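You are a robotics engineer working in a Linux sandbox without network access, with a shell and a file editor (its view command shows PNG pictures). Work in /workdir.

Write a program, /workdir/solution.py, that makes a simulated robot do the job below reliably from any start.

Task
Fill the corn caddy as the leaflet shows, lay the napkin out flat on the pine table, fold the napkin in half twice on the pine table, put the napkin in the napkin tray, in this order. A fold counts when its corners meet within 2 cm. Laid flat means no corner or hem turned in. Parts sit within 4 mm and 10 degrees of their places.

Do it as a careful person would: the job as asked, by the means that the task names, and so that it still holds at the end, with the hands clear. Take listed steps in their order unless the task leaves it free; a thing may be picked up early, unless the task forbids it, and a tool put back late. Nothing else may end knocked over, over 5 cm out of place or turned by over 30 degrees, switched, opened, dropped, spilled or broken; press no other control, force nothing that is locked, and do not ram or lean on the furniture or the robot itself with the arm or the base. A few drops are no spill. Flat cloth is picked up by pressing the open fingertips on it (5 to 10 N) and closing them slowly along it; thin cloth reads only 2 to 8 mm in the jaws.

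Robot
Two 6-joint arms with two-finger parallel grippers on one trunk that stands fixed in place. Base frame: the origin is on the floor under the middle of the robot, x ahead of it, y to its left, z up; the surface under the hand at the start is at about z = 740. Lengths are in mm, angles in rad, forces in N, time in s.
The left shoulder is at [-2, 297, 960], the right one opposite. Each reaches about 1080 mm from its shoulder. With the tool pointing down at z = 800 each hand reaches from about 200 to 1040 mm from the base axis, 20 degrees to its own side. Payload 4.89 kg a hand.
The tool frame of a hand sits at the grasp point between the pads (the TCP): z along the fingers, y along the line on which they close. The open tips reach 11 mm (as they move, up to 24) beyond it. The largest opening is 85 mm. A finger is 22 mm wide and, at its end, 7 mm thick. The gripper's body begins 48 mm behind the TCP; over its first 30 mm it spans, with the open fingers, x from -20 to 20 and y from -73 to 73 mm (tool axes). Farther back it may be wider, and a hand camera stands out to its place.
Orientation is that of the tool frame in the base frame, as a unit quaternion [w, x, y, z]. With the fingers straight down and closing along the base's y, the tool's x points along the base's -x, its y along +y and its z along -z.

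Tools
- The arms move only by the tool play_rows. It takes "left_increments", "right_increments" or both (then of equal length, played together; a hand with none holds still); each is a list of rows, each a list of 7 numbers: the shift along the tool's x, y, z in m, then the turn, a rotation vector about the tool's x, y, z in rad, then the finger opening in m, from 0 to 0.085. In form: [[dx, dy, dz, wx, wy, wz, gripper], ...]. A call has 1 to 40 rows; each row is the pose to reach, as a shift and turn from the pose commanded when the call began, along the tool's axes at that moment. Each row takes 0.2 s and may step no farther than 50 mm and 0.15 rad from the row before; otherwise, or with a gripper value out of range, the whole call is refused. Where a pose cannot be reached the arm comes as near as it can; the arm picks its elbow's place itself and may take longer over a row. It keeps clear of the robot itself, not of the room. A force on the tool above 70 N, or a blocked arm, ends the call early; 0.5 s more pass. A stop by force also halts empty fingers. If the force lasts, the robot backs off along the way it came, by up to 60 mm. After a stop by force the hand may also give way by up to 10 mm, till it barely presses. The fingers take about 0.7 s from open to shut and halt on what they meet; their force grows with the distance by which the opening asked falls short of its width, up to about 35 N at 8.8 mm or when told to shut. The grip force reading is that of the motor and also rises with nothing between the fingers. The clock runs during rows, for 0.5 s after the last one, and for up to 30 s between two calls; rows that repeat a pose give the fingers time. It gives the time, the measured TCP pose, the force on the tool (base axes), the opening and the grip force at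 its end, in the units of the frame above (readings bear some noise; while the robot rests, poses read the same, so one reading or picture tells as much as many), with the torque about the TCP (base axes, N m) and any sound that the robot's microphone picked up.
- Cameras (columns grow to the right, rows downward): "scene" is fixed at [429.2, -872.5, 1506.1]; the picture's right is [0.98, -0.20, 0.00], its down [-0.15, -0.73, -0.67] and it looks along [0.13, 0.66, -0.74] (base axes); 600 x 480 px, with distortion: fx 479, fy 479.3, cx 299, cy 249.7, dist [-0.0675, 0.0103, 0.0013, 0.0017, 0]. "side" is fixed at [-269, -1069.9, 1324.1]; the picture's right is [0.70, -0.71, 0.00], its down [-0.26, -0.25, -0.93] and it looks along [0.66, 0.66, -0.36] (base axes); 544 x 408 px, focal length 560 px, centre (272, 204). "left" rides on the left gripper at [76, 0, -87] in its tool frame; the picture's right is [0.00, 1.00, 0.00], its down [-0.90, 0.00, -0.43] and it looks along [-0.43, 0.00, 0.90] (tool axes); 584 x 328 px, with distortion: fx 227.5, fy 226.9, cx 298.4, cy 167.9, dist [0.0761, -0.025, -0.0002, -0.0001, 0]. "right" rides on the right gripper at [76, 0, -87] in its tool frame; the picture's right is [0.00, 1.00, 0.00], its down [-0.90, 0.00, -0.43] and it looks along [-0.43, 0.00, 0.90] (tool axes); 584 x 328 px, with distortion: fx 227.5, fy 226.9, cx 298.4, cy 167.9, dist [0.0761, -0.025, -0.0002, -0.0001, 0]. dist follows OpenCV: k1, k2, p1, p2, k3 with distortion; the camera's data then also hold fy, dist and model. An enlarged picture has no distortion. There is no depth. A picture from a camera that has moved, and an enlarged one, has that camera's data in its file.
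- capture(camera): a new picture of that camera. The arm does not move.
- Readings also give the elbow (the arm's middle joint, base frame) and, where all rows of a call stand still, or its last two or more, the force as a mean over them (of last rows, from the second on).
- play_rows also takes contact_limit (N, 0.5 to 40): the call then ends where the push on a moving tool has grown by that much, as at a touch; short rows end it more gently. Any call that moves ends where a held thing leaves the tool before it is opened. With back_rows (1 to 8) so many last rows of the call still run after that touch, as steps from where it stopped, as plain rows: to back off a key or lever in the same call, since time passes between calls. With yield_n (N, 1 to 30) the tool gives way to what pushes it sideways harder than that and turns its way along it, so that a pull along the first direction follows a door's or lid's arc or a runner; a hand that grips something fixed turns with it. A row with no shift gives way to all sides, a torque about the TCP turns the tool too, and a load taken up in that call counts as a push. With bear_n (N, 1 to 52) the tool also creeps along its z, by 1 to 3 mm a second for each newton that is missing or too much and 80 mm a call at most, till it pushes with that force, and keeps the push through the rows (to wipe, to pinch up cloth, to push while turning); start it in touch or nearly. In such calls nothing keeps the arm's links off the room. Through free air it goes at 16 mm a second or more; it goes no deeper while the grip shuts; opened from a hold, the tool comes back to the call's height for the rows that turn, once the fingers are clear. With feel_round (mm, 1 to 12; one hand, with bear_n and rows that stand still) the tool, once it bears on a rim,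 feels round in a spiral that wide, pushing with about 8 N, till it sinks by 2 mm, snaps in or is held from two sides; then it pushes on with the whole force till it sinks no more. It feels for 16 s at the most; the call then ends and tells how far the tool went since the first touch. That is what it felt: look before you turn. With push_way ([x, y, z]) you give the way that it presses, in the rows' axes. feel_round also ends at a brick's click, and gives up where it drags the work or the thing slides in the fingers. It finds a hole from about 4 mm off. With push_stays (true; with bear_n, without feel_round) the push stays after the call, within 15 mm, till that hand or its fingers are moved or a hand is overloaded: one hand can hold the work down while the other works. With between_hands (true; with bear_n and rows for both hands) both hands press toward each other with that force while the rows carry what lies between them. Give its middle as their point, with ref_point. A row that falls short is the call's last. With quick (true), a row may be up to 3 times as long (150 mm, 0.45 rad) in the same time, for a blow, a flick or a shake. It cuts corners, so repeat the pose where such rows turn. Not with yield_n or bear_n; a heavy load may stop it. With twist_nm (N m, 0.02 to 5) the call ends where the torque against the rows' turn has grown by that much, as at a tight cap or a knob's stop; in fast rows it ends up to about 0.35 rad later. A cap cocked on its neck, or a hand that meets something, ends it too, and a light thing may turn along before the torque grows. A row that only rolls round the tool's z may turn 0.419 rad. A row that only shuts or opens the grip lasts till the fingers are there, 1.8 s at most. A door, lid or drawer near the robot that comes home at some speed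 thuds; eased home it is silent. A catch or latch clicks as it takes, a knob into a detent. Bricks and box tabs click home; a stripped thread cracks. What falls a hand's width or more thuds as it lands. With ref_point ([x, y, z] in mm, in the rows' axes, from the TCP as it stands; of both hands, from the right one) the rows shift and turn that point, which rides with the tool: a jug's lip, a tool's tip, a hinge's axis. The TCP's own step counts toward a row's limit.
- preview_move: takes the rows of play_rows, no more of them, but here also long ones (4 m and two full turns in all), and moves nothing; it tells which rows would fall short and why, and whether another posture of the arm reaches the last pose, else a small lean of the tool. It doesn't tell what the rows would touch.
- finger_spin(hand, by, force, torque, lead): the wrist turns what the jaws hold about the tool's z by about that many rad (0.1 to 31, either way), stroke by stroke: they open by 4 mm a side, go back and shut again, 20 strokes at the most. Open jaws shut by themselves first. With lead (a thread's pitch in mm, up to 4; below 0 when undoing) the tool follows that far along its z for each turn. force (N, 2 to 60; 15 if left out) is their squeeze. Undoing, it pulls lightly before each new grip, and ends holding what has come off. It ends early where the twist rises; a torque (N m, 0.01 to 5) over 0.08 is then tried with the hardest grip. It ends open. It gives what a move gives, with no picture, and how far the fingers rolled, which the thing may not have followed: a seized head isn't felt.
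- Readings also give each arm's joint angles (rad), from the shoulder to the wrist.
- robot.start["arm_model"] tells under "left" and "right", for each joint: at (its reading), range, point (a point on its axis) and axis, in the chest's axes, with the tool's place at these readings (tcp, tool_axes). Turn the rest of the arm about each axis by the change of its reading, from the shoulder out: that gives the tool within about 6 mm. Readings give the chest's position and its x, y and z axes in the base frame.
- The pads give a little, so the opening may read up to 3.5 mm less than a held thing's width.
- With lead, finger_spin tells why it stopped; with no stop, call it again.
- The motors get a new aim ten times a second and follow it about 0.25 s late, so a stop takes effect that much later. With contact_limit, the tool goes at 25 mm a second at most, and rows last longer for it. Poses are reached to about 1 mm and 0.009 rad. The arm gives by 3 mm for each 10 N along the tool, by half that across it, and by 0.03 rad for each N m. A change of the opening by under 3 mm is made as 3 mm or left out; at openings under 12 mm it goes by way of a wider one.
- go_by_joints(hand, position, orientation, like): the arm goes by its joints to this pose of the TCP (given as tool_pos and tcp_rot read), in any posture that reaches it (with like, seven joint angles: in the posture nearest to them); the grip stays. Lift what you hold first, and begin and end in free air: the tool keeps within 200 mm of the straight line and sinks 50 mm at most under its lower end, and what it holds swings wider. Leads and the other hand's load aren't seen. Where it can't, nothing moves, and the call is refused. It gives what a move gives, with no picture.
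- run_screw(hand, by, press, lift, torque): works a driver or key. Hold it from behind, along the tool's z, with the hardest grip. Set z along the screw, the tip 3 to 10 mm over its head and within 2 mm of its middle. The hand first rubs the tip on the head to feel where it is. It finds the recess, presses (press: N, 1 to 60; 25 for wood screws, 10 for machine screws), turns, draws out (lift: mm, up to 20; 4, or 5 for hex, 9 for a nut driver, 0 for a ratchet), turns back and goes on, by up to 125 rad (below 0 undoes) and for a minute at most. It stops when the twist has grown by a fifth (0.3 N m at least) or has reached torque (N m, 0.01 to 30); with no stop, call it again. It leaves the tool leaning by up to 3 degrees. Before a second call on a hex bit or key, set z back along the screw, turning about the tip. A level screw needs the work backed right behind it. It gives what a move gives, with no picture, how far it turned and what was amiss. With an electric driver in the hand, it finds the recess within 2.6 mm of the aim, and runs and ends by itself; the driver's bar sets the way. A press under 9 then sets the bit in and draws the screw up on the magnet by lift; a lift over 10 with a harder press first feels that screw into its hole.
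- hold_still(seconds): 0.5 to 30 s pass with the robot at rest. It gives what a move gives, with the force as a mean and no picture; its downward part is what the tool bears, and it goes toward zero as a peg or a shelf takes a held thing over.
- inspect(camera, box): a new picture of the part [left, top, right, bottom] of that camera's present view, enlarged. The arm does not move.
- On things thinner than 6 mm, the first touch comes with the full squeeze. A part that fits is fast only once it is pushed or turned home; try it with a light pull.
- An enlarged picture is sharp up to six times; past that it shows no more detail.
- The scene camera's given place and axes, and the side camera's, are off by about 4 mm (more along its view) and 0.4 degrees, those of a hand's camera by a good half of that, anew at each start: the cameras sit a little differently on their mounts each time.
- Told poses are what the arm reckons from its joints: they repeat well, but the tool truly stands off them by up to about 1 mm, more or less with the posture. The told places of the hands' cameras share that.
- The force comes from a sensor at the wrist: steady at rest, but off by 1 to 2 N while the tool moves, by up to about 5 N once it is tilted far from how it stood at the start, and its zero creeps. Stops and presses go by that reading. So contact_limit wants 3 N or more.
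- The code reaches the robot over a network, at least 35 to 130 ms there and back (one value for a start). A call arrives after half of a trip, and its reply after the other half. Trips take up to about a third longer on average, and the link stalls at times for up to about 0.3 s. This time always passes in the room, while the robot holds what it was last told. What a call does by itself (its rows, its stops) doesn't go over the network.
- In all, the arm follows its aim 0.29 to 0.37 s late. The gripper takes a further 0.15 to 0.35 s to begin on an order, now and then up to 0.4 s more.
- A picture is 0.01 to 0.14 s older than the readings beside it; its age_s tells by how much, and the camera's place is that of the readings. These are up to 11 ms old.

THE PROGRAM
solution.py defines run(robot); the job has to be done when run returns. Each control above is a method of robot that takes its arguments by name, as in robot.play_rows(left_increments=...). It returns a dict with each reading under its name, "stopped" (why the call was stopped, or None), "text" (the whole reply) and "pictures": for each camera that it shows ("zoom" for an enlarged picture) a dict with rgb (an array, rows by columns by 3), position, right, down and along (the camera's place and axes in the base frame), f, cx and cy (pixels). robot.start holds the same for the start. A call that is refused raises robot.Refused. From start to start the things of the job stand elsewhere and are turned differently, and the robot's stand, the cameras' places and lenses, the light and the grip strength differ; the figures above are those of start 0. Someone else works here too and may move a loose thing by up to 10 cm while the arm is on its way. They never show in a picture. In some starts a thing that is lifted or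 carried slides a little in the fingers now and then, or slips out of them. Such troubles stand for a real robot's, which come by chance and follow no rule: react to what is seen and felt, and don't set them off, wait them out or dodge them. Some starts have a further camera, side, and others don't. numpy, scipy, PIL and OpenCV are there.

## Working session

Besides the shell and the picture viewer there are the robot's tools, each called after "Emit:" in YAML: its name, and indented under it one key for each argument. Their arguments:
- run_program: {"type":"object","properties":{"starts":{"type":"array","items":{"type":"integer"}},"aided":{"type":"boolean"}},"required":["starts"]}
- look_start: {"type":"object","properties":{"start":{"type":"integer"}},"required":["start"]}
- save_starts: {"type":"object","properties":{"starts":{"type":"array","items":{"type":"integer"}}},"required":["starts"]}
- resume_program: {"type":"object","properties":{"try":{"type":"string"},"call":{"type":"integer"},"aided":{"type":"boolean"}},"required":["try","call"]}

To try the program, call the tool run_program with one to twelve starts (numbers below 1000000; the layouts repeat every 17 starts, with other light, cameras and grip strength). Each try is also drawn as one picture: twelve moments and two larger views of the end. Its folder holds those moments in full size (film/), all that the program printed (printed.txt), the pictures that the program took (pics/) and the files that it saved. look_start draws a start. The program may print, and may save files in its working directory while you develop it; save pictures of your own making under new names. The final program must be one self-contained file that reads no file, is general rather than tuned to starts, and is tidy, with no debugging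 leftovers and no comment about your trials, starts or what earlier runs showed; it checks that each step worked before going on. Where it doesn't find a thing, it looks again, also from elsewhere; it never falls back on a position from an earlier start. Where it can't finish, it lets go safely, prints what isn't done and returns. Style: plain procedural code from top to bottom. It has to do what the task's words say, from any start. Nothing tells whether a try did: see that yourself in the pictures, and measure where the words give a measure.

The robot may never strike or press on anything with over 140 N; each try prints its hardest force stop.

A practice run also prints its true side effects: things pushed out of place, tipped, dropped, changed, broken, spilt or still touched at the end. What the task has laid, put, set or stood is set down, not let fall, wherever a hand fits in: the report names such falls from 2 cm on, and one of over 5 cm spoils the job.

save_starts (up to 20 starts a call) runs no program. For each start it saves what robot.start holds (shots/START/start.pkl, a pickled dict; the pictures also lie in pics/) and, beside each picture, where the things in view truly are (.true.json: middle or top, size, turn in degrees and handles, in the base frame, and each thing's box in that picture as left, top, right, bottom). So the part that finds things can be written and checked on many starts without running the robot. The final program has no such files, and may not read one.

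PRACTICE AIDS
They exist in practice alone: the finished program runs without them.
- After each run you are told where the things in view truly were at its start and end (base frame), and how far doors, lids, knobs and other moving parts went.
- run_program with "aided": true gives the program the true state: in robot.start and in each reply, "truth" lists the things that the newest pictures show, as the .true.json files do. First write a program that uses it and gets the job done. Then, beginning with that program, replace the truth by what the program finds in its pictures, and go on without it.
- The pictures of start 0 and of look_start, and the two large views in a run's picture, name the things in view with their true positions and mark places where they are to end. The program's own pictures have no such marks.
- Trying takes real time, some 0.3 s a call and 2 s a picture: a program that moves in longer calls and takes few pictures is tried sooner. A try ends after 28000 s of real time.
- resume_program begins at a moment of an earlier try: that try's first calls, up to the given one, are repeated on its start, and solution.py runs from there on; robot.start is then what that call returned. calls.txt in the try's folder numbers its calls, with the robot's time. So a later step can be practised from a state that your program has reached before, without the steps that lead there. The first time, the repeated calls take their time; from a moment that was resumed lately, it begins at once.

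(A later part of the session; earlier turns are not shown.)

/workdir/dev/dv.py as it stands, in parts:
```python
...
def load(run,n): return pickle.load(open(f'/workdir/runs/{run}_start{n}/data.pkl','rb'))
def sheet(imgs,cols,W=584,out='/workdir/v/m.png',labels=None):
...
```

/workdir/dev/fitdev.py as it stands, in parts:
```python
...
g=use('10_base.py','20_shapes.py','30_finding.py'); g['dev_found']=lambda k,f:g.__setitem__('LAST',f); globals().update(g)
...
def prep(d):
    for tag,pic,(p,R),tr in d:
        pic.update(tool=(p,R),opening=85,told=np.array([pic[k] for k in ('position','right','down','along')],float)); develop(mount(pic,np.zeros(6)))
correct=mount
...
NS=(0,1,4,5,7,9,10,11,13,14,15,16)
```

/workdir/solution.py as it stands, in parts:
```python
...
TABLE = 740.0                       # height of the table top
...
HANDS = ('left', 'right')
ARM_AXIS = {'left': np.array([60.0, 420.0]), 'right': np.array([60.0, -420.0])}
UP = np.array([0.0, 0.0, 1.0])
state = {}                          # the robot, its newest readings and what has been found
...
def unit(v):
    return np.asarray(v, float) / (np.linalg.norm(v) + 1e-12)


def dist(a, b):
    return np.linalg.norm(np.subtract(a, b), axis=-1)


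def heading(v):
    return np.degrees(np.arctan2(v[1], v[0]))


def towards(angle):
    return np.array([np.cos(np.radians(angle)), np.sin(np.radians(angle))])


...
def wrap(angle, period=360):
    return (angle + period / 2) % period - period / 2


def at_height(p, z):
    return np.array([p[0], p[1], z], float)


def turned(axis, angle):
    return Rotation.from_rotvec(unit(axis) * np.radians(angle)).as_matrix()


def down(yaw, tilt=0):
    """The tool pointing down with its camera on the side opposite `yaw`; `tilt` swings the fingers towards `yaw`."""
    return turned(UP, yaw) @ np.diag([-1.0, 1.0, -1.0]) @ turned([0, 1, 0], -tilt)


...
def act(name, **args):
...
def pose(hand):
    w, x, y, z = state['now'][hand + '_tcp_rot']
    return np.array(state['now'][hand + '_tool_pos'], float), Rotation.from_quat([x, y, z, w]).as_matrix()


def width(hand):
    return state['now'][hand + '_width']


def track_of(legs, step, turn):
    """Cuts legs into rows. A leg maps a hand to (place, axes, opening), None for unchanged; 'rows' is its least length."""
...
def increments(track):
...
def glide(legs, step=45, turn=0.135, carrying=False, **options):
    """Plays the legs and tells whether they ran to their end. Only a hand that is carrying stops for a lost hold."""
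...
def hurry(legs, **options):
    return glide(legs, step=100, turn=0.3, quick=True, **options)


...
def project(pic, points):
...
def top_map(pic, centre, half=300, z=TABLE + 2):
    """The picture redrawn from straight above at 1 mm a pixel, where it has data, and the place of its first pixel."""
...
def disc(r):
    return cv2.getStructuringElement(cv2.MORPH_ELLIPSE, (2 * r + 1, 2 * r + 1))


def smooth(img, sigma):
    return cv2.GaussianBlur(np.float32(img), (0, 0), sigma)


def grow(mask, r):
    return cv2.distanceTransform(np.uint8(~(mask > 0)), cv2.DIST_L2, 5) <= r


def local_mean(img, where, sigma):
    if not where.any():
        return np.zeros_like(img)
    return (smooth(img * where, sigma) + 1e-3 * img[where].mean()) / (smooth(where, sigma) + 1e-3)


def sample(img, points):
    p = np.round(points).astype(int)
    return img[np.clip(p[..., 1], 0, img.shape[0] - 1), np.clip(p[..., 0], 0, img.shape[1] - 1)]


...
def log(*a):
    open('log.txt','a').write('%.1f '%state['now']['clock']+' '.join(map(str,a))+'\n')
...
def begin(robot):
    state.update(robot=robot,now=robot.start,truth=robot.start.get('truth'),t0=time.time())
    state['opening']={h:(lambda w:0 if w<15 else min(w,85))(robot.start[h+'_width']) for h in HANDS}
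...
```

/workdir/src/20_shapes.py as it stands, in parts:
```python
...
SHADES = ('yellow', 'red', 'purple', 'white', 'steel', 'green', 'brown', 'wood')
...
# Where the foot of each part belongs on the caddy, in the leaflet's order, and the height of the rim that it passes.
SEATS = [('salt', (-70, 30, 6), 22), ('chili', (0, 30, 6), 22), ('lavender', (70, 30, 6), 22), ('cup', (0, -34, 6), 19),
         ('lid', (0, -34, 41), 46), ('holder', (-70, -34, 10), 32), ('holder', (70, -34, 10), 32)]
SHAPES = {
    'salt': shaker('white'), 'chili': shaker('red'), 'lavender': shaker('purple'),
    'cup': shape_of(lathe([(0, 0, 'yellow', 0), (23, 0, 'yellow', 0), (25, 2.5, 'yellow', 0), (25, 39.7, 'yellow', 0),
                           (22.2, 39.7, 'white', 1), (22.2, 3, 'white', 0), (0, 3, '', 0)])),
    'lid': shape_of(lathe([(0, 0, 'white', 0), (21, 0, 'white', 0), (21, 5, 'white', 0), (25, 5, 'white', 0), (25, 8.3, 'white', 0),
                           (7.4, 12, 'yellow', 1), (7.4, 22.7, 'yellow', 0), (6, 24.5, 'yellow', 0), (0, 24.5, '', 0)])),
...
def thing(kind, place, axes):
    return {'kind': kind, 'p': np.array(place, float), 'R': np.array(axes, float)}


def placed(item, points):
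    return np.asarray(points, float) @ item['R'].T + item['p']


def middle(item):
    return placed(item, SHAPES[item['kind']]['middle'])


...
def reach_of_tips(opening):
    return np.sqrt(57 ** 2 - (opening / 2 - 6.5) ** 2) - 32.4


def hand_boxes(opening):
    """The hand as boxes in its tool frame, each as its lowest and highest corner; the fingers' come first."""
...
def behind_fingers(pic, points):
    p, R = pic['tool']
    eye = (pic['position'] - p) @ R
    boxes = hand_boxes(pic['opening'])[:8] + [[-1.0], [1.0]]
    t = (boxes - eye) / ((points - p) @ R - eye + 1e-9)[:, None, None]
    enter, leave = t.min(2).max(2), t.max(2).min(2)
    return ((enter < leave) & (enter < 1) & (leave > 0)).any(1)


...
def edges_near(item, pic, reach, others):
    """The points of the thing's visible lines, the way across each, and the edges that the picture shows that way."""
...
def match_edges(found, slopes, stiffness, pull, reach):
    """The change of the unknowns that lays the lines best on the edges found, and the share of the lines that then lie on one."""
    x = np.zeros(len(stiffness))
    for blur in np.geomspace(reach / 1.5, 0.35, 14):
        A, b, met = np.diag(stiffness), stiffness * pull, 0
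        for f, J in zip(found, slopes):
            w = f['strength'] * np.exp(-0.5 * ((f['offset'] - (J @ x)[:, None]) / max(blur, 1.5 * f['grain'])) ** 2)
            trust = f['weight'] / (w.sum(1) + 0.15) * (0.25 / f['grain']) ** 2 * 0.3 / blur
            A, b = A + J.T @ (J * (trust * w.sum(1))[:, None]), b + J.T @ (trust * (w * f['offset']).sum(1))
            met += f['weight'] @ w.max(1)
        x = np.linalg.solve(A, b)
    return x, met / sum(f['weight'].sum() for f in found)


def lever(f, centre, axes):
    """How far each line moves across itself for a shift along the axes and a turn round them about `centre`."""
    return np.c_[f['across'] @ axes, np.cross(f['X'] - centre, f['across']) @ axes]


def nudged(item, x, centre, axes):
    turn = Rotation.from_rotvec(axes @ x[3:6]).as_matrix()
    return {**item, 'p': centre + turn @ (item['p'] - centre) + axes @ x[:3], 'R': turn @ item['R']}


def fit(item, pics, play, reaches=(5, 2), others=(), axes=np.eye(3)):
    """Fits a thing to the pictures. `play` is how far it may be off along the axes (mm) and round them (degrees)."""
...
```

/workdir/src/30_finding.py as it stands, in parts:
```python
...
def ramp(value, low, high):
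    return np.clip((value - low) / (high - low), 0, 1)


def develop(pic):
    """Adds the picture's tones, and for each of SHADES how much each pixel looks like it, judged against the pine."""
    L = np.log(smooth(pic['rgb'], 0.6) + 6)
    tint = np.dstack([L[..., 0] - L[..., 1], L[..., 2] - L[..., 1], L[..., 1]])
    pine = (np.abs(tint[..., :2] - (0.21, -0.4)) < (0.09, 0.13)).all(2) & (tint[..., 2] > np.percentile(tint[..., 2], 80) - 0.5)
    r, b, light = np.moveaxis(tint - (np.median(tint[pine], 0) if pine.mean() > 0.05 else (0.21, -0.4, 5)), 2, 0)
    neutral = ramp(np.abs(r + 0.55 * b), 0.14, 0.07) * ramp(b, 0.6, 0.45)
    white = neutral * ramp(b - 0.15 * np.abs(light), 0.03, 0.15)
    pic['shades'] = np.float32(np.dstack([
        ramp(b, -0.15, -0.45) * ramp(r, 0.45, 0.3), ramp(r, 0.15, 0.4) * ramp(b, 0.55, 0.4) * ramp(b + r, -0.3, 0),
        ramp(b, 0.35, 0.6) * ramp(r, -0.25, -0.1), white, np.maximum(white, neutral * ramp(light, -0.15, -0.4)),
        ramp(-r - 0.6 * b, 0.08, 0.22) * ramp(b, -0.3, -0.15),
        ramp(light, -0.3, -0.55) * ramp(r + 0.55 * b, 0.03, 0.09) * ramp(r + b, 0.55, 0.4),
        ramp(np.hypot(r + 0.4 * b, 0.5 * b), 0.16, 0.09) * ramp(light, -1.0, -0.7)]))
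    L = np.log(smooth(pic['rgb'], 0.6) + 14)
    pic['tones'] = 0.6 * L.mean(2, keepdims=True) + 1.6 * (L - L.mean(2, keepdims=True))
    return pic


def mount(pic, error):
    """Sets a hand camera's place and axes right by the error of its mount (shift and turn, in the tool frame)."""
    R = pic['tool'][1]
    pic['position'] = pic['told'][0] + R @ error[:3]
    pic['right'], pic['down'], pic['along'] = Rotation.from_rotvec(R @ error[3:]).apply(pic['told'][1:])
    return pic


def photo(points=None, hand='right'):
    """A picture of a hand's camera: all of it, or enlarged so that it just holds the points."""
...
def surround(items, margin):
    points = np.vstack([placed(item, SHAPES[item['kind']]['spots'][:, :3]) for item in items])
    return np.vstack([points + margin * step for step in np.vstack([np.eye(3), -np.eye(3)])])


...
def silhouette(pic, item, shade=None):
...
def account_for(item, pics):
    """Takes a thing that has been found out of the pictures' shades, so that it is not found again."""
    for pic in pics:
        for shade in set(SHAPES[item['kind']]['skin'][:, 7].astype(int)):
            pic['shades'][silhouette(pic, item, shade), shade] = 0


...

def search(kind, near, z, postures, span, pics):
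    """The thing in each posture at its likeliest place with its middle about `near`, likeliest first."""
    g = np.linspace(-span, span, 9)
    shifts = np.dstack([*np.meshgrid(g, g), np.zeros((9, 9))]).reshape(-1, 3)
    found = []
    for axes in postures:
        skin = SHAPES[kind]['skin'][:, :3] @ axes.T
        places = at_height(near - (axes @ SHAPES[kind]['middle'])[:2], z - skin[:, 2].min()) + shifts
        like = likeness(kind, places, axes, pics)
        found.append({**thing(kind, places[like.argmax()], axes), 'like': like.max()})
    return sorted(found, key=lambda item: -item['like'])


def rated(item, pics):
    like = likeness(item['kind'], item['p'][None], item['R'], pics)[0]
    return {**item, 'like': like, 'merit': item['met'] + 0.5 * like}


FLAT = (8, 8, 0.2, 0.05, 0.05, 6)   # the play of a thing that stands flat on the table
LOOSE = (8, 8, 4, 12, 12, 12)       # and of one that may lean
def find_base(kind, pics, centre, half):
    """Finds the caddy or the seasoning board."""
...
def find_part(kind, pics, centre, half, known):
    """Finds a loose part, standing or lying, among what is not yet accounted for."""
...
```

View /workdir/v/m.png

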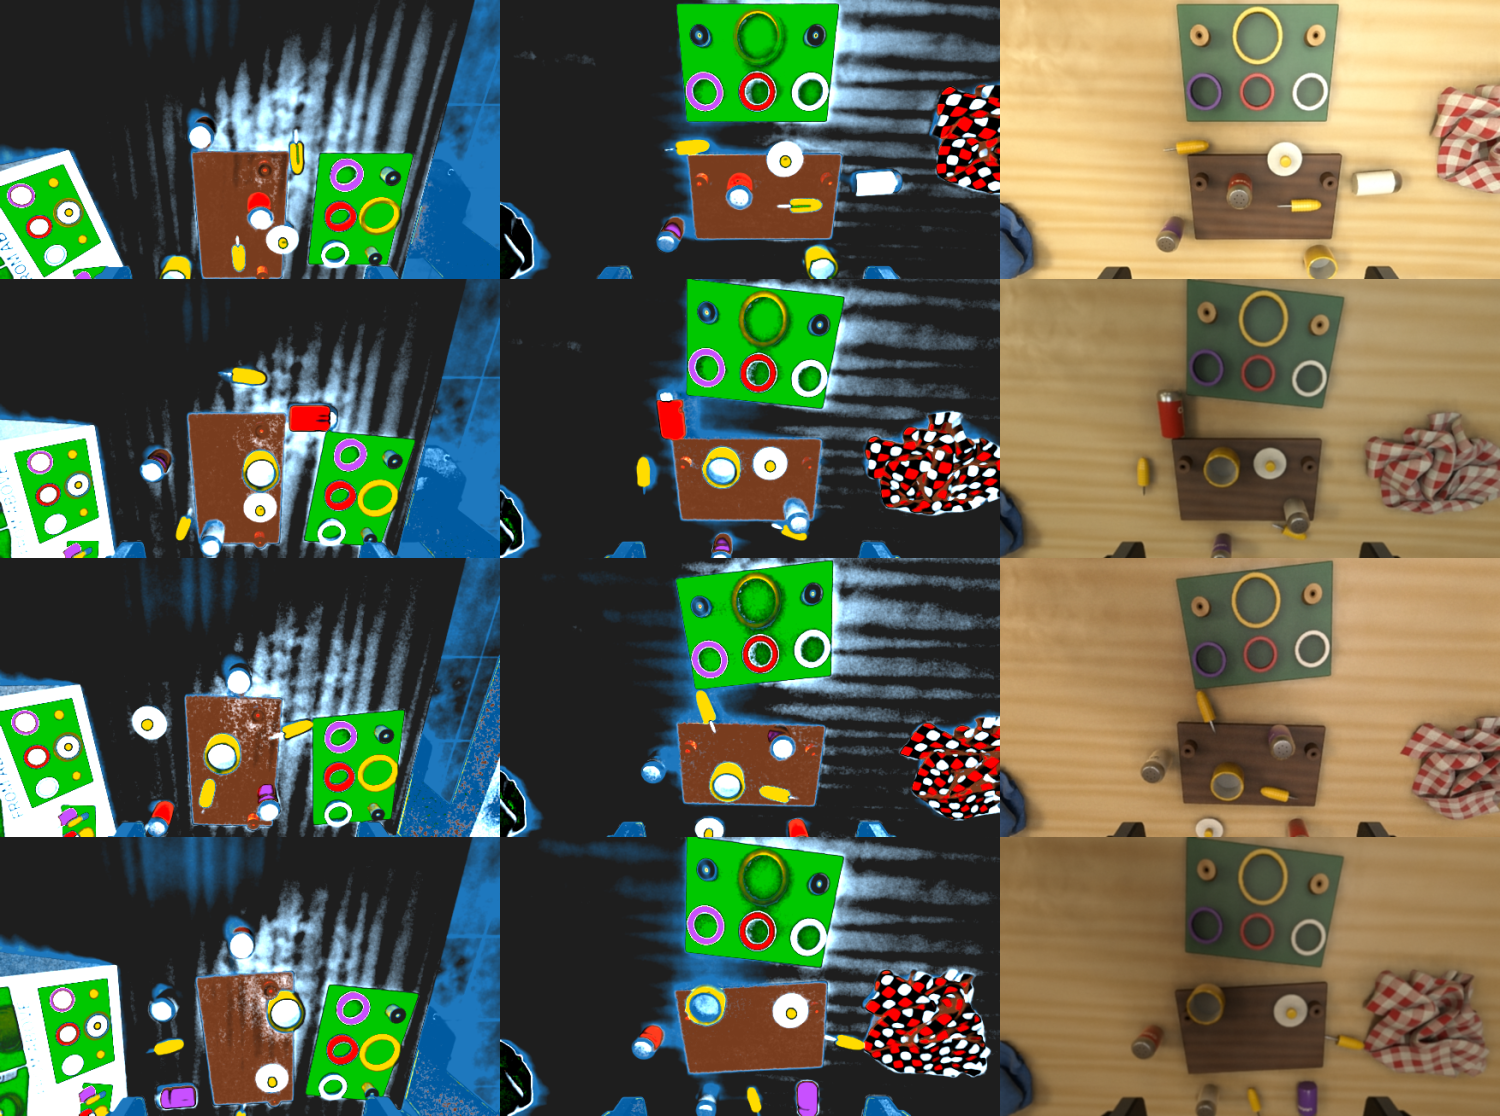

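```bash
cd /workdir; python3 - <<'E'
s=open('src/20_shapes.py').read()
s=s.replace("(0.25 / f['grain']) ** 2 * 0.3 / blur","0.003 / f['grain'] ** 2 / blur")
open('src/20_shapes.py','w').write(s)
s=open('src/30_finding.py').read()
s=s.replace("""        skin = SHAPES[kind]['skin'][:, :3] @ axes.T
        places = at_height(near - (axes @ SHAPES[kind]['middle'])[:2], z - skin[:, 2].min()) + shifts
""","""        places = resting(kind, axes, at_height(near, z))['p'] + shifts
""")
s=s.replace('''def search(''','''def resting(kind, axes, spot):
    """The thing turned by `axes`, with its middle over the spot and its lowest point level with it."""
    lowest = (SHAPES[kind]['edges'][:, :3] @ axes[2]).min()
    return thing(kind, spot - at_height(axes @ SHAPES[kind]['middle'], lowest), axes)


def search(''')
a=s.index("    r, b, light = "); b=s.index("    pic['shades'] = ")
s=s[:a]+'''    tint -= np.median(tint[pine], 0) if pine.mean() > 0.05 else (0.21, -0.4, 5)
    r, b, light = np.moveaxis(tint, 2, 0)
    neutral = ramp(np.abs(r + 0.55 * b), 0.14, 0.07) * ramp(b, 0.6, 0.45)
    pine = (neutral > 0.9) & (np.abs(b - 0.3 * light) < 0.14) & (light > -0.8)
    sheen, shadow = (local_mean(v, pine, min(0.06 * pic['f'], 25)) for v in (b, light))
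    white = neutral * ramp(b - sheen, 0.05, 0.15)
'''+s[b:]
s=s.replace("neutral * ramp(light, -0.15, -0.4)","neutral * ramp(light - shadow, -0.15, -0.35)")
s=s.replace("ramp(np.hypot(r + 0.4 * b, 0.5 * b), 0.16, 0.09) * ramp(light, -1.0, -0.7)]))","neutral * ramp(np.abs(b - sheen), 0.2, 0.12) * ramp(light, -1.1, -0.8)]))")
open('src/30_finding.py','w').write(s)
E
cat > src/35_survey.py <<'E'


# ---------------------------------------------------------------- surveying the table

CRUISE = 892.0                      # TCP height at which the hand and its load clear everything on the table
CORNER = np.array([0.0, -1050.0])   # where the map of the table begins
CELL = 10                           # its cells' size


def yaw_of(R):
    return wrap(heading(R[:, 1]) - 90)


def travel(p, R, opening=None, loaded=False):
    """Takes the right hand there by way of cruising height, with the wrist turning through the middle of its range."""
    p0, R0 = pose('right')
    legs = [{'right': (at_height(p0, CRUISE),)}] if p0[2] < CRUISE - 8 else []
    if abs(yaw_of(R) - yaw_of(R0)) > 60 or dist(p, p0) > 250:
        between = (p0 + p) / 2
        out = between[:2] - ARM_AXIS['right']
        legs.append({'right': (at_height(ARM_AXIS['right'] + unit(out) * max(dist(out, 0), 310), max(between[2], CRUISE)),
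                               down((yaw_of(R) + yaw_of(R0)) / 2))})
    legs += [{'right': (at_height(p, max(p[2], CRUISE - 8)), R, opening)}, {'right': ()}]
    return glide(legs, carrying=True) if loaded else hurry(legs)


def aim_at(target, yaw, back, height, tilt=0):
    """Holds the right hand's camera `height` above the table and `back` from the target, looking along `yaw`."""
    R = down(yaw, tilt)
    travel(at_height(target[:2] - back * towards(yaw), TABLE + height) - R @ (76, 0, -87), R, 85)


def find_caddy():
    """Looks for the caddy from above, first where it was last seen."""
    last = [state['caddy']['p'][:2]] if 'caddy' in state else []
    for spot in last + [pose('right')[0][:2], (450, -380), (500, -100), (500, -650), (750, -380)]:
        aim_at(np.maximum(spot, (400, -700)), 0, 70, 400)
        pic = photo()
        caddy = find_base('caddy', [pic], pic['position'], 350)
        if caddy:
            state['caddy'] = caddy
            return True
    return False


def calibrate():
    """Finds the error of the right camera's mount from four views of the caddy."""
    caddy, pics = state['caddy'], []
    for yaw, back, height, tilt in ((100, 260, 330, 20), (100, 70, 270, 0), (0, 60, 270, 0), (-100, 70, 270, 0)):
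        aim_at(caddy['p'], yaw, back, height, tilt)
        pics.append(photo(surround([caddy], 22)))
    caddy, error = find_base('caddy', pics, caddy['p'], 150) or caddy, state['mount']['right']
    stiffness = 1 / np.array([20, 20, 0.1, 0.001, 0.001, 0.1, 3, 3, 4, 0.008, 0.008, 0.008]) ** 2
    for reach in (10, 6, 3, 2, 1.5):
        found = [edges_near(caddy, mount(pic, error), reach, []) for pic in pics]
        if not all(found):
            return False
        slopes = [np.c_[lever(f, middle(caddy), np.eye(3)), -lever(f, pic['position'], pic['tool'][1])] for f, pic in zip(found, pics)]
        x = match_edges(found, slopes, stiffness, np.r_[0, 0, TABLE - caddy['p'][2], 0, 0, 0, -error], reach)[0]
        caddy, error = nudged(caddy, x, middle(caddy), np.eye(3)), error + x[6:]
    views = [fit(caddy, [mount(pic, error)], FLAT, (2,)) for pic in pics]
    log('calib', error[:3].round(1), np.degrees(error[3:]).round(2), [(round(v['met'], 2), round(dist(v['p'], caddy['p']), 2)) for v in views])  #dev
    if any(view['met'] < 0.45 or dist(view['p'], caddy['p']) > 1 for view in views):
        return False
    state['mount']['right'], state['caddy'] = error, thing('caddy', at_height(caddy['p'], TABLE), turned(UP, heading(caddy['R'][:, 0])))
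    return True


def seat_of(k):
    return thing(SEATS[k][0], placed(state['caddy'], SEATS[k][1]), np.eye(3))


def known_things(but=None):
    loose = [item for item in state['loose'] if item is not but]
    return [state['caddy'], *state['board'], *[seat_of(k) for k in state['seated']], *loose]


def table_edge(pics):
    """The x of the table's edge next to the robot."""
    steps = 0
    for pic in pics:
        rgb, seen, origin = top_map(pic, state['caddy']['p'] + (-60, 100, 0), 300, TABLE - 1)
        step = np.gradient(smooth(np.log(rgb.mean(2) + 6), 2), axis=1) * ~grow(~seen, 7)
        steps = steps + np.sort(step, axis=0)[150:450].mean(0)
    return origin[0] + np.argmax(steps[:310])


def clutter_in(pic, known, smallest):
    """Where the picture shows neither pine nor a known thing, in patches at least `smallest` across."""
    scale = pic['f'] / 1.2 / (pic['position'][2] - TABLE)
    other = pic['shades'][..., SHADES.index('wood')] < 0.3
    for item in known:
        other &= ~silhouette(pic, item)
    other = cv2.morphologyEx(np.uint8(other), cv2.MORPH_CLOSE, disc(int(7 * scale) + 1))
    return grow(cv2.morphologyEx(other, cv2.MORPH_OPEN, disc(int(smallest * scale / 2))), 4 * scale)


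def clutter_heights(pics, known):
    """For each cell of the table, the height up to which no picture has seen through it."""
    X, Y = np.meshgrid(np.arange(120) * CELL, np.arange(175) * CELL)
    cells = CORNER + np.dstack([X, Y]) + CELL / 2
    clutter = [clutter_in(pic, known, 22) for pic in pics]
    heights, blocked = np.full(X.shape, TABLE, np.float32), cells[..., 0] > state['edge'] + 15
    for z in TABLE + np.arange(2, 300, 10):
        points = np.dstack([cells, np.full(X.shape, z)])
        for pic, mask in zip(pics, clutter):
            px = project(pic, points)
            ahead = unit(points - pic['position']) @ pic['along'] > 0.58
            blocked &= ~(ahead & ((px >= 0) & (px < mask.shape[::-1])).all(2) & ~sample(mask, px))
        heights[blocked] = z + 10
    return heights


def survey(shift=(0, 0)):
    """Looks the table behind the caddy over from three sides and notes what is where."""
    centre = state['caddy']['p'] + (175 + shift[0], shift[1] - 10, 0)
    field = centre + np.array([(x, y, 20) for x in (-235, 235) for y in (-250, 250)])
    wide, close = [], []
    for yaw, back, tilt in ((-90, 300, 18), (0, 170, 6), (90, 300, 18)):
        aim_at(centre, yaw, back, 470, tilt)
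        wide.append(photo())
        close.append(photo(centre + (field - centre) * 0.8))
    state['tag_survey'] = len(state['kept'])  #dev
    read_survey(wide, close, centre)


def read_survey(wide, close, centre):
    state['caddy'] = find_base('caddy', wide + close, state['caddy']['p'], 200) or state['caddy']
    board = find_base('board', wide + close, centre, 250)
    state['board'], state['loose'], state['edge'] = [board] if board else [], [], table_edge(wide)
    for pic in close:
        pic['shades'][clutter_in(pic, known_things(), 75)] = 0
    for item in known_things():
        account_for(item, close)
    wanted = [SEATS[k][0] for k in range(len(SEATS)) if k not in state['seated']]
    for kind in sorted(wanted, key=['cup', 'lid', 'lavender', 'chili', 'holder', 'salt'].index):
        item = find_part(kind, close, centre, 340, known_things())
        item = dev_check(kind, item)  #dev
        if item:
            state['loose'].append(item)
            account_for(item, close)
    state['clutter'] = clutter_heights(wide, known_things())


def relief(centre, but=None, half=330):
    """The heights of everything round `centre` at 1 mm a pixel, as they are and widened by 2, 4 and 7 mm, and their origin."""
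    origin = np.round(centre[:2]) - half
    cells = (origin - CORNER + np.dstack(np.meshgrid(np.arange(2 * half), np.arange(2 * half)))) / CELL - 0.5
    top = sample(state['clutter'], cells)
    for item in known_things(but):
        points = placed(item, SHAPES[item['kind']]['skin'][:, :3])
        px = np.round(points[:, :2] - origin).astype(int)
        there = ((px >= 0) & (px < 2 * half)).all(1)
        np.maximum.at(top, (px[there, 1], px[there, 0]), points[there, 2] + 0.5)
    top = cv2.morphologyEx(top, cv2.MORPH_CLOSE, disc(5))
    return [top, *[cv2.dilate(top, disc(r)) for r in (2, 4, 7)]], origin


def hand_points(opening):
    """Points on the hand's surface, dense on its fingertips."""
    points = []
    for k, (low, high) in enumerate(hand_boxes(opening)):
        counts = ((high - low) / (4 if k in (0, 1, 4, 5) else 12)).astype(int) + 2
        grid = np.stack(np.meshgrid(*[np.linspace(a, b, n) for a, b, n in zip(low, high, counts)]), -1).reshape(-1, 3)
        points.append(grid[(grid[:, 2] == high[2]) | (grid[:, 0] == low[0]) | (grid[:, 0] == high[0])])
    return np.vstack(points)


def crowding(ground, p, R, opening):
    """How badly the hand at this pose is hemmed in: 0 with room to spare, over 10 where it would touch."""
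    maps, origin = ground
    key = ('hand', round(opening))
    if key not in state:
        state[key] = hand_points(opening)
    points = state[key] @ R.T + p
    depths = [(sample(heights, points[:, :2] - origin) + 0.7 - points[:, 2]).max() for heights in maps]
    return sum(weight * (np.clip(depth, 0, 2) / 2 + np.clip(depth, 0, 40) / 80) for weight, depth in zip((20, 6, 2, 0.7), depths))
E
cat > src/40_caddy.py <<'E'


# ---------------------------------------------------------------- filling the caddy

# For each part: its width, the height on it that the fingertips reach down to when it stands, and where it is held lying.
HOLDS = {'salt': (34, 40, 45), 'chili': (34, 40, 45), 'lavender': (34, 40, 45), 'cup': (50, 19, 30), 'lid': (15, 13.5, 19),
         'holder': (17, 34, 42)}
MOST_YAW = 135


def turn_onto(a, b):
    return Rotation.align_vectors([b], [a])[0].as_matrix()


def reachable(p, R):
    wrist = p - 242 * R[:, 2]
    return abs(yaw_of(R)) <= MOST_YAW and 215 < dist(wrist[:2], ARM_AXIS['right']) < 860


def grips(item):
    """The ways to take a part, as (drawback, what can be done with it then, TCP, tool axes, its width in the jaws)."""
    across, tips, hold = HOLDS[item['kind']]
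    axis, tip = item['R'][:, 2], reach_of_tips(across)
    if axis[2] > 0.75:
        for yaw in range(-120, 121, 15):
            for higher in (0, 9) if across > 20 else (0,):
                yield (abs(yaw) / 200 + higher / 6, 'seat', placed(item, (0, 0, tips + higher + tip)),
                       turn_onto(UP, axis) @ down(yaw), across)
        return
    way, rise = heading(axis), np.degrees(np.arcsin(axis[2]))
    R = down(way, rise - 45)
    if abs(way) <= 110 and rise > -12:
        for depth in (14, 10, 7, 5):
            yield (7 - min(depth, 7), 'erect', placed(item, (0, 0, hold)) - R @ (-11, 0, tip) - depth * UP, R, across)
    length = 2 * SHAPES[item['kind']]['middle'][2]
    for depth in (11, 6.5, 3, -4):
        for turn in (0, 180, 15, -15, 195, 165):
            R = down(wrap(way + turn))
            for along in (-6, 3, -14):
                for aside in (0, 3, -3):
                    yield (4 + max(6.5 - depth, 0) + abs(wrap(turn, 180)) / 10 + abs(along + 6) / 15 + abs(aside) / 3, 'move',
                           placed(item, (0, 0, hold + along)) + (tip - depth) * UP + aside * R[:, 1], R, across)
        for turn in (90, -90):
            R = down(wrap(way + turn))
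            for aside in (0, 4, -4, 7, -7):
                yield (7 + 2 * max(6.5 - depth, 0) + abs(aside) / 4, 'move',
                       middle(item) + (reach_of_tips(length) - depth) * UP + aside * R[:, 0], R, length)


def best_grip(item):
    ground = relief(item['p'], item)
    best = None
    for drawback, purpose, p, R, across in sorted(grips(item), key=lambda grip: grip[0]):
        if best and drawback >= best['cost']:
            break
        for spare in (14, 8) if reachable(p, R) else ():
            cost = drawback + (14 - spare) / 6 + crowding(ground, p, R, across + spare)
            if best is None or cost < best['cost']:
                best = {'cost': cost, 'purpose': purpose, 'p': p, 'R': R, 'width': across, 'opening': across + spare}
    return best


def note(old, new):
    state['loose'] = [item for item in state['loose'] if item is not old] + ([new] if new else [])
    return new


def examine(item, yaw):
    """Takes two close looks at a part, the last along `yaw`, and gives its exact pose, or None if it is not there."""
    pics, others = [], known_things(item)
    for view in (yaw - 75 * np.sign(yaw + 0.1), yaw):
        aim_at(middle(item), view, 105, 240)
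        pics.append(photo(surround([item], 14)))
    found = fit(item, pics, LOOSE, (6, 3, 1.5), others)
    if found['met'] < 0.5:
        found = max(found, find_part(item['kind'], pics, middle(item), 36, others) or found, key=lambda f: f['met'])
        found = fit(found, pics, LOOSE, (1.5,), others)
    met = min(fit(found, [pic], FLAT, (1.5,), others)['met'] for pic in pics)
    log('examine', item['kind'], 'met %.2f %.2f like %.2f moved %.1f' % (found['met'], met, rated(found, pics)['like'], dist(middle(found), middle(item))), dev_error(found))  #dev
    return note(item, found if met > 0.3 and found['met'] > 0.38 else None)


def sits(item, k):
    off = item['p'] - seat_of(k)['p']
    log('sits', k, off.round(1), 'tilt %.1f' % np.degrees(np.arccos(min(item['R'][2, 2], 1))))  #dev
    return dist(off[:2], 0) < 3.2 and abs(off[2]) < 3 and item['R'][2, 2] > np.cos(np.radians(8))


def lower(p, force):
    """Takes the right hand straight to `p` until it meets something, and tells how far short it stopped."""
    glide([{'right': (p,)}], step=5, contact_limit=force)
    return pose('right')[0][2] - p[2]


def in_world(held):
    p, R = pose('right')
    return thing(held['kind'], p + R @ held['p'], R @ held['R'])


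def in_tool(item):
    p, R = pose('right')
    return thing(item['kind'], R.T @ (item['p'] - p), R.T @ item['R'])


def gripping(across):
    return across - 6 < width('right') < across + 5


def let_go():
    """Opens the right hand a little, draws it back and raises it."""
    p, R = pose('right')
    glide([{'right': (None, None, min(width('right') + 12, 85)), 'rows': 2}, {'right': ()}, {'right': ()},
           {'right': (p - 28 * R[:, 2] + 8 * UP,), 'rows': 2}, {'right': (at_height(p - 28 * R[:, 2], max(CRUISE, p[2] + 36)),)}])


def pick(item, grip):
    """Takes the part and lifts it. Gives its pose in the tool frame, or None."""
    p, R = grip['p'], grip['R']
    travel(p, R, grip['opening'])
    glide([{'right': (at_height(p, min(p[2] + 55, CRUISE)),)}])
    short = lower(p, 5)
    if short > 3.5:
        log('BLOCKED', short)  #dev
        glide([{'right': (at_height(p, CRUISE),)}])
        return None
    if short > 0.8:
        glide([{'right': (pose('right')[0] + 0.8 * UP,)}])
    glide([{'right': (None, None, max(grip['width'] - 14, 0)), 'rows': 3}, {'right': ()}])
    held = in_tool(item)
    if grip['width'] == HOLDS[item['kind']][0]:
        held['R'] = turn_onto(held['R'][:, 2], held['R'][:, 2] * (1, 0, 1)) @ held['R']
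        held['p'][1] = 0
    log('shut', width('right'), state['now']['right_gripper_force'], 'short %.1f' % short)  #dev
    if gripping(grip['width']) and glide([{'right': (pose('right')[0] + 15 * UP,), 'rows': 2}, {'right': (at_height(p, CRUISE),)}],
                                         carrying=True) and gripping(grip['width']):
        return held
    let_go()
    return None


def see_held(held, pic):
    """Measures where the part sits in the fingers, also after it has slid."""
    R, play = pic['tool'][1], (5, 0.7, 5, 1, 6, 1)
    item = in_world(held)
    found = fit(item, [pic], play, (4, 2, 1.5), axes=R)
    if found['met'] < 0.5:
        slid = [nudged(item, np.array([x, 0, z, 0, turn, 0]), pic['tool'][0] + 14 * R[:, 2], R)
                for x in (-7, 0, 7) for z in (-7, 0, 7, 14) for turn in (-0.3, 0, 0.3)]
        found = max([found] + [fit(start, [pic], play, (6, 3, 1.5), axes=R) for start in slid], key=lambda f: f['met'])
    new = in_tool(found)
    log('held met %.2f' % found['met'], (new['p'] - held['p']).round(1), 'turn %.1f' % np.degrees(np.arcsin(np.cross(held['R'][:, 2], new['R'][:, 2])[1])), dev_error(found))  #dev
    return new if found['met'] > 0.3 else held


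def upright_with(held, yaw):
    """The tool's axes that stand the held part upright."""
    return turn_onto(down(yaw) @ held['R'][:, 2], UP) @ down(yaw)


def free_place(held, grip, old):
    """A clear spot on the table near the caddy to stand or lay the held part on: the TCP, the tool's axes and the part."""
    ground = relief(state['caddy']['p'] + (100, 0, 0), old, 520)
    room = cv2.distanceTransform(np.uint8(ground[0][0] < TABLE + 3), cv2.DIST_L2, 5)
    spots = ground[1] + np.dstack(np.meshgrid(np.arange(100, 940, 20), np.arange(100, 940, 20))).reshape(-1, 2)
    spots = spots[(spots[:, 0] > state['edge'] + 95) & (dist(spots, ARM_AXIS['right']) > 310)]
    lack = np.clip(80 - sample(room, spots - ground[1]), 0, None)
    if grip['purpose'] == 'move':
        turn = heading(down(0) @ held['R'][:, 2])
        options = [down(wrap(way - turn)) for way in (0, 40, -40, 75, -75)]
    else:
        options = [upright_with(held, yaw) for yaw in (90, -90, 60, -60, 120, -120)]
    best = None
    for spot in spots[np.argsort(8 * lack + dist(spots, state['caddy']['p'][:2]))[:60]]:
        for R in options:
            item = resting(held['kind'], R @ held['R'], at_height(spot, TABLE))
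            p = item['p'] - R @ held['p']
            if reachable(p, R):
                cost = crowding(ground, p + 12 * UP, R, grip['opening'] + 10)
                if best is None or cost < best[0]:
                    best = cost, p, R, item
        if best and best[0] == 0:
            break
    return best[1:]


def put_down(held, grip, old):
    """Stands or lays the held part on a clear spot, and gives where it is then."""
    p, R, item = free_place(held, grip, old)
    if not travel(p, R, loaded=True):
        let_go()
        return None
    if grip['purpose'] != 'move':
        held = see_held(held, photo(surround([in_world(held)], 14)))
        R = upright_with(held, yaw_of(R))
        item = resting(held['kind'], R @ held['R'], at_height(middle(item), TABLE))
        p = item['p'] - R @ held['p']
    carried = glide([{'right': (p + 22 * UP, R)}], carrying=True)
    if carried:
        log('put down short %.1f' % (lower(p - 3 * UP, 4) - 3))  #dev
        #real lower(p - 3 * UP, 4)
    let_go()
    return item if carried else None


def seat_pose(held, k, yaw):
    R = upright_with(held, yaw)
    return seat_of(k)['p'] - R @ held['p'], R


def see_caddy(pic, others):
    caddy = fit(state['caddy'], [pic], (3, 3, 0.5, 0.1, 0.1, 1.5), (5, 2, 1.5), others)
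    log('caddy met %.2f' % caddy['met'], (caddy['p'] - state['caddy']['p']).round(1))  #dev
    if caddy['met'] < 0.42:
        return False
    state['caddy'] = thing('caddy', caddy['p'], turned(UP, heading(caddy['R'][:, 0])))
    return True


def seat(held, k, grip, old):
    """Sets the held part into its place on the caddy. Gives where it is then, or None if that is not known."""
    depth = SEATS[k][2] - SEATS[k][1][2]
    for attempt in range(4):
        ground = relief(state['caddy']['p'], old)
        wished = 0 if held['R'][2, 2] < -0.9 else np.sign(SEATS[k][1][0]) * 90
        poses = {yaw: seat_pose(held, k, yaw) for yaw in range(-120, 121, 15)}
        yaw = min(poses, key=lambda yaw: abs(yaw - wished) / 100 + crowding(ground, *poses[yaw], grip['width'] + 12)
                  + 50 * (not reachable(*poses[yaw])))
        if not (travel(*poses[yaw], loaded=True) and gripping(grip['width'])):
            break
        others = [in_world(held)] + known_things(old)[1:]
        pic = photo()
        if not see_caddy(pic, others):
            state['caddy'] = find_base('caddy', [pic], state['caddy']['p'], 200) or state['caddy']
            continue
        held = see_held(held, photo(surround([in_world(held)], 14)))
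        p, R = seat_pose(held, k, yaw)
        if not glide([{'right': (p + (depth + 12) * UP, R)}, {'right': ()}], carrying=True):
            break
        pic = photo(surround([in_world(held), {**in_world(held), 'p': seat_of(k)['p']}], 20))
        held = see_held(held, pic)
        if not see_caddy(pic, [in_world(held)] + others[1:]):
            continue
        p, R = seat_pose(held, k, yaw)
        glide([{'right': (p + (depth + 4) * UP, R)}, {'right': ()}], carrying=True)
        short = lower(p - 1.5 * UP, 7) - 1.5
        log('seat', k, 'yaw', yaw, 'short %.1f' % short, state['now']['right_force'])  #dev
        if short > 2.5 and attempt:
            act('play_rows', **increments(track_of([{'right': (), 'rows': 2}], 1, 1)), bear_n=9, feel_round=5, push_way=(-R[2]).tolist())
            short = lower(at_height(pose('right')[0], p[2] - 1.5), 7) - 1.5
            log('felt short %.1f' % short)  #dev
        if short <= 2.5:
            let_go()
            return seat_of(k)
    if not gripping(grip['width']):
        let_go()
        return None
    return put_down(held, grip, old)


def handle(item, k):
    """Moves a part one step on towards its seat: onto a clear spot, upright, or into the seat. Gives where it is then."""
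    grip = best_grip(item)
    log('grip', item['kind'], grip and (grip['purpose'], round(grip['cost'], 1), round(yaw_of(grip['R'])), grip['opening']))  #dev
    held = grip and pick(item, grip)
    if not held:
        return item
    if grip['purpose'] == 'seat' or (grip['purpose'] == 'erect' and item['kind'] == 'holder'):
        return note(item, seat(held, k, grip, item))
    return note(item, put_down(held, grip, item))


def fill_one(seats):
    """Brings the part that is easiest to take into one of these seats, and tells whether it is seen to sit there."""
    item, misses = None, 0
    for attempt in range(14):
        if item is None:
            choices = [(best_grip(part), k, part) for k in seats for part in state['loose'] if part['kind'] == SEATS[k][0]]
            choices = [(grip['cost'], k, part) for grip, k, part in choices if grip]
            if not choices:
                survey([(0, 0), (0, -170), (0, 170), (-110, 0), (90, 0)][misses % 5])
                misses += 1
                continue
            _, k, item = min(choices, key=lambda choice: choice[0])
        grip = best_grip(item)
        at_seat = dist(item['p'], seat_of(k)['p']) < 5
        item = examine(item, 75 * np.sign(SEATS[k][1][0] + 1) if at_seat or not grip else np.clip(yaw_of(grip['R']), -110, 110))
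        if item and sits(item, k):
            note(item, None)
            state['seated'].append(k)
            return True
        item = item and handle(item, k)
        if item is None:
            survey()
    return False


def fill_caddy():
    """Fills the caddy in the leaflet's order, and tells whether every part is in its place."""
    state.update(seated=[], loose=[], board=[])
    if not any(find_caddy() and calibrate() for attempt in range(4)):
        return False
    survey()
    for step in ((0, 1, 2), (3,), (4,), (5, 6)):
        for _ in step:
            if not fill_one([k for k in step if k not in state['seated']]):
                return False
    return True
E
cat > dev/caddytools.py <<'E'
import pickle
KIND={'salt shaker':'salt','chili shaker':'chili','lavender shaker':'lavender','butter cup':'cup','butter cup lid':'lid','corn holder':'holder','corn caddy':'caddy','seasoning board':'board'}
def dev_keep(pic):
    state.setdefault('kept',[]).append({**{k:v for k,v in pic.items()},'truth':state.get('truth'),'mount':state['mount'].copy(),'clock':state['now']['clock']})
def dev_found(kind,found): pass
def true_of(item):
    c=[t for t in state.get('truth') or [] if KIND.get(t['name'])==item['kind']]
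    return min(c,key=lambda t:dist(t['centre'],middle(item))) if c else None
def dev_error(item):
    t=true_of(item)
    return '' if not t else 'ERR %s tilt %.0f/%d'%((middle(item)-t['centre']).round(1),np.degrees(np.arccos(min(1,item['R'][2,2]))),t['tilt'])
def dev_check(kind,item):
    t=item and true_of(item)
    if not item or (t and dist(t['centre'],middle(item))>5): log('DETECT',kind,item and (middle(item).round(),round(item['met'],2),round(item['like'],2)),t and t['centre'])
    return item
def dev_save():
    keep=[{k:(cv2.imencode('.png',v)[1] if k=='rgb' else v) for k,v in p.items()} for p in state.get('kept',[])]
    pickle.dump(keep,open('kept.pkl','wb'))
E
cat > dev/c2.py <<'E'
def run(robot):
    begin(robot)
    state['lenses']={h:(robot.start['pictures'][h],pose(h)) for h in HANDS}; state['mount']={h:np.zeros(6) for h in HANDS}
    try:
        hurry([{'left':([420,430,1080],down(-20),85)}])
        log('RESULT',fill_caddy(),'edge',state.get('edge'),'real',round(time.time()-state['t0']))
        aim_at(state['caddy']['p'],0,100,330); photo()
    finally:
        dev_save()
E
cat > build.sh <<'E'
#!/bin/bash
# build.sh files... -> solution.py (dev build)
cd /workdir; cat "$@" | grep -v '^ *#real ' > solution.py; python3 -c "import ast;ast.parse(open('solution.py').read())" && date
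E
chmod +x build.sh
cat > dev/t.py <<'E'
exec(open('/workdir/dev/fitdev.py').read())
for f in ('src/35_survey.py','src/40_caddy.py'): exec(open(f).read(),g)
g['dev_check']=lambda k,i:i; globals().update(g)
store=pickle.load(open('dev/fit021.pkl','rb')); ims=[]
for n in NS:
    d=load('021',n); prep(d); c,items=store[n]
    for x in d: correct(x[1],c)
    state.update(caddy=items[0],seated=[],loose=[]); t0=time.time()
    read_survey([d[k][1] for k in (0,2,4)],[d[k][1] for k in (1,3,5)],items[0]['p']+[175,-10,0]); out=''
    for f in known_things():
        kind=f['kind']; t=min((i for i in items if i['kind']==kind),key=lambda i:dist(middle(i),middle(f))); ax=0 if kind in('caddy','board') else 2
        e=dist(middle(t),middle(f)); a=np.degrees(np.arccos(min(1,t['R'][:,ax]@f['R'][:,ax])))
        out+=' %s %d/%d'%(kind[:2],f['met']*100,f['like']*100)+('!%.0f,%.0f'%(e,a) if e>2.5 or a>6 else '')
    print(n,out,state['edge'],round(time.time()-t0,1)); t0=time.time()
    state['loose']=[i for i in items if i['kind'] not in('caddy','board')]; out=''
    for it in state['loose']:
        b=best_grip(it); out+=' %s %s %.1f y%d w%d,'%(it['kind'][:2],b['purpose'],b['cost'],yaw_of(b['R']),b['opening'])
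    print('     ',out,round(time.time()-t0,1))
    if n in (1,9,11,15):
        r,o=relief(items[0]['p']+[100,0,0],None,520); ims.append(cv2.applyColorMap(np.uint8(np.sqrt((r[0]-740)/300)*255),cv2.COLORMAP_TURBO)[...,::-1])
sheet(ims,4,400)
E
python3 dev/t.py
```

```text
0  ca 83/76 bo 70/79 cu 64/81 li 90/95 la 63/73 ch 61/76 ho 81/95 ho 73/98 sa 67/57 165.84846600941245 7.0
       sa seat 0.0 y0 w48, ch seat 0.0 y0 w48, la seat 0.0 y0 w48, cu seat 0.0 y0 w64, li seat 0.0 y0 w29, ho move 4.0 y125 w31, ho move 15.8 y129 w82, 0.3
1  ca 84/74 bo 74/80 cu 59/83 li 85/95 la 64/57 ch 59/91 ho 76/98 ho 73/98 sa 74/88 165.47710861267024 7.0
       sa move 4.0 y-83 w48, ch erect 0.0 y-101 w48, la seat 0.0 y0 w48, cu seat 0.0 y0 w64, li seat 0.0 y0 w29, ho move 5.1 y123 w31, ho move 9.6 y1 w82, 0.2
4  ca 83/75 bo 71/81 cu 59/76!3,4 li 90/92 la 61/58 ch 67/91 ho 82/92 ho 70/94 sa 70/86 398.7125567832961 6.7
       sa move 4.0 y94 w48, ch seat 0.0 y0 w48, la seat 0.0 y0 w48, cu seat 0.0 y0 w64, li seat 0.0 y0 w29, ho move 8.0 y6 w82, ho erect 0.0 y92 w31, 0.2
5  ca 83/77 bo 73/78 cu 56/74!3,8 li 89/90 la 65/68 ch 68/80 ho 78/97 ho 69/98 sa 78/91 165.0164872628693 6.5
       sa move 4.0 y92 w48, ch seat 0.0 y0 w48, la seat 0.0 y0 w48, cu seat 0.0 y-2 w64, li seat 0.0 y0 w29, ho erect 0.0 y93 w31, ho move 4.0 y38 w31, 0.2
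7  ca 76/74 bo 68/70 cu 53/75 li 81/94 la 60/52 ch 56/89 ho 77/98 ho 62/89 sa 62/73 163.75426201091807 6.7
       sa seat 0.0 y0 w48, ch move 4.0 y0 w48, la seat 0.0 y0 w48, cu seat 0.0 y0 w64, li seat 0.0 y0 w29, ho move 4.0 y-7 w31, ho move 11.2 y51 w25, 0.2
9  ca 84/75 bo 74/80 cu 64/86 li 91/92 la 73/87 ch 69/88 ho 81/96 ho 80/97 sa 68/56 163.084860163082 6.1
       sa seat 0.0 y0 w48, ch seat 0.0 y0 w48, la move 4.0 y0 w48, cu seat 0.0 y0 w64, li seat 0.1 y-15 w29, ho move 4.0 y-45 w31, ho move 4.6 y125 w31, 0.2
10  ca 84/77 bo 77/69 cu 58/83 li 92/92 la 70/87 ch 66/79 ho 83/99 ho 82/94 sa 74/64 163.9312360734753 6.5
       sa seat 0.0 y0 w48, ch seat 0.0 y0 w48, la move 4.0 y-83 w48, cu seat 0.0 y0 w64, li seat 0.0 y0 w29, ho move 4.0 y-124 w31, ho move 5.5 y37 w31, 0.2
11  ca 82/75 bo 72/77 cu 69/77 li 90/92 la 59/54 ch 68/90 ho 83/96 ho 70/97 sa 65/57 163.21223461512574 5.9
       sa seat 0.0 y0 w48, ch move 4.0 y-2 w48, la seat 0.0 y0 w48, cu seat 0.0 y0 w64, li seat 0.0 y0 w29, ho move 47.0 y111 w31, ho move 4.0 y-44 w31, 0.2
13  ca 83/77 bo 72/78 cu 55/74!3,5 li 88/94 la 67/72 ch 69/85 ho 84/91 ho 75/97 sa 72/61 163.7426772372596 6.5
       sa seat 0.0 y0 w48, ch seat 0.0 y0 w48, la seat 0.0 y0 w48, cu seat 0.0 y0 w64, li seat 0.0 y0 w29, ho move 7.7 y-108 w82, ho move 4.0 y34 w31, 0.2
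14  ca 80/74 bo 71/74 cu 52/80 li 84/94 la 62/73 ch 57/82 ho 79/98 ho 72/97 sa 46/99!497,90 164.81277745069536 5.8
       sa seat 0.0 y0 w48, ch seat 0.0 y0 w48, la seat 0.0 y0 w48, cu seat 0.0 y0 w64, li seat 0.0 y0 w29, ho erect 0.0 y-105 w31, ho move 4.6 y18 w31, 0.1
15  ca 73/73 bo 66/77 cu 54/71 li 78/93 la 67/84 ch 59/81 ho 69/97 ho 68/94 sa 55/58 166.1466029084243 6.2
       sa seat 0.0 y0 w48, ch seat 0.0 y0 w48, la move 4.0 y4 w48, cu seat 0.1 y-15 w64, li seat 0.3 y-60 w29, ho move 4.7 y14 w31, ho move 42.4 y75 w31, 0.2
16  ca 86/78 bo 74/74 cu 58/76!3,4 li 90/94 la 72/80 ch 73/82 ho 77/97 ho 76/97 sa 67/62 164.42162842978945 6.1
       sa seat 0.0 y0 w48, ch seat 0.0 y0 w48, la seat 0.0 y0 w48, cu seat 0.0 y0 w64, li seat 0.0 y0 w29, ho move 4.0 y-10 w31, ho erect 5.0 y95 w25, 0.2
```

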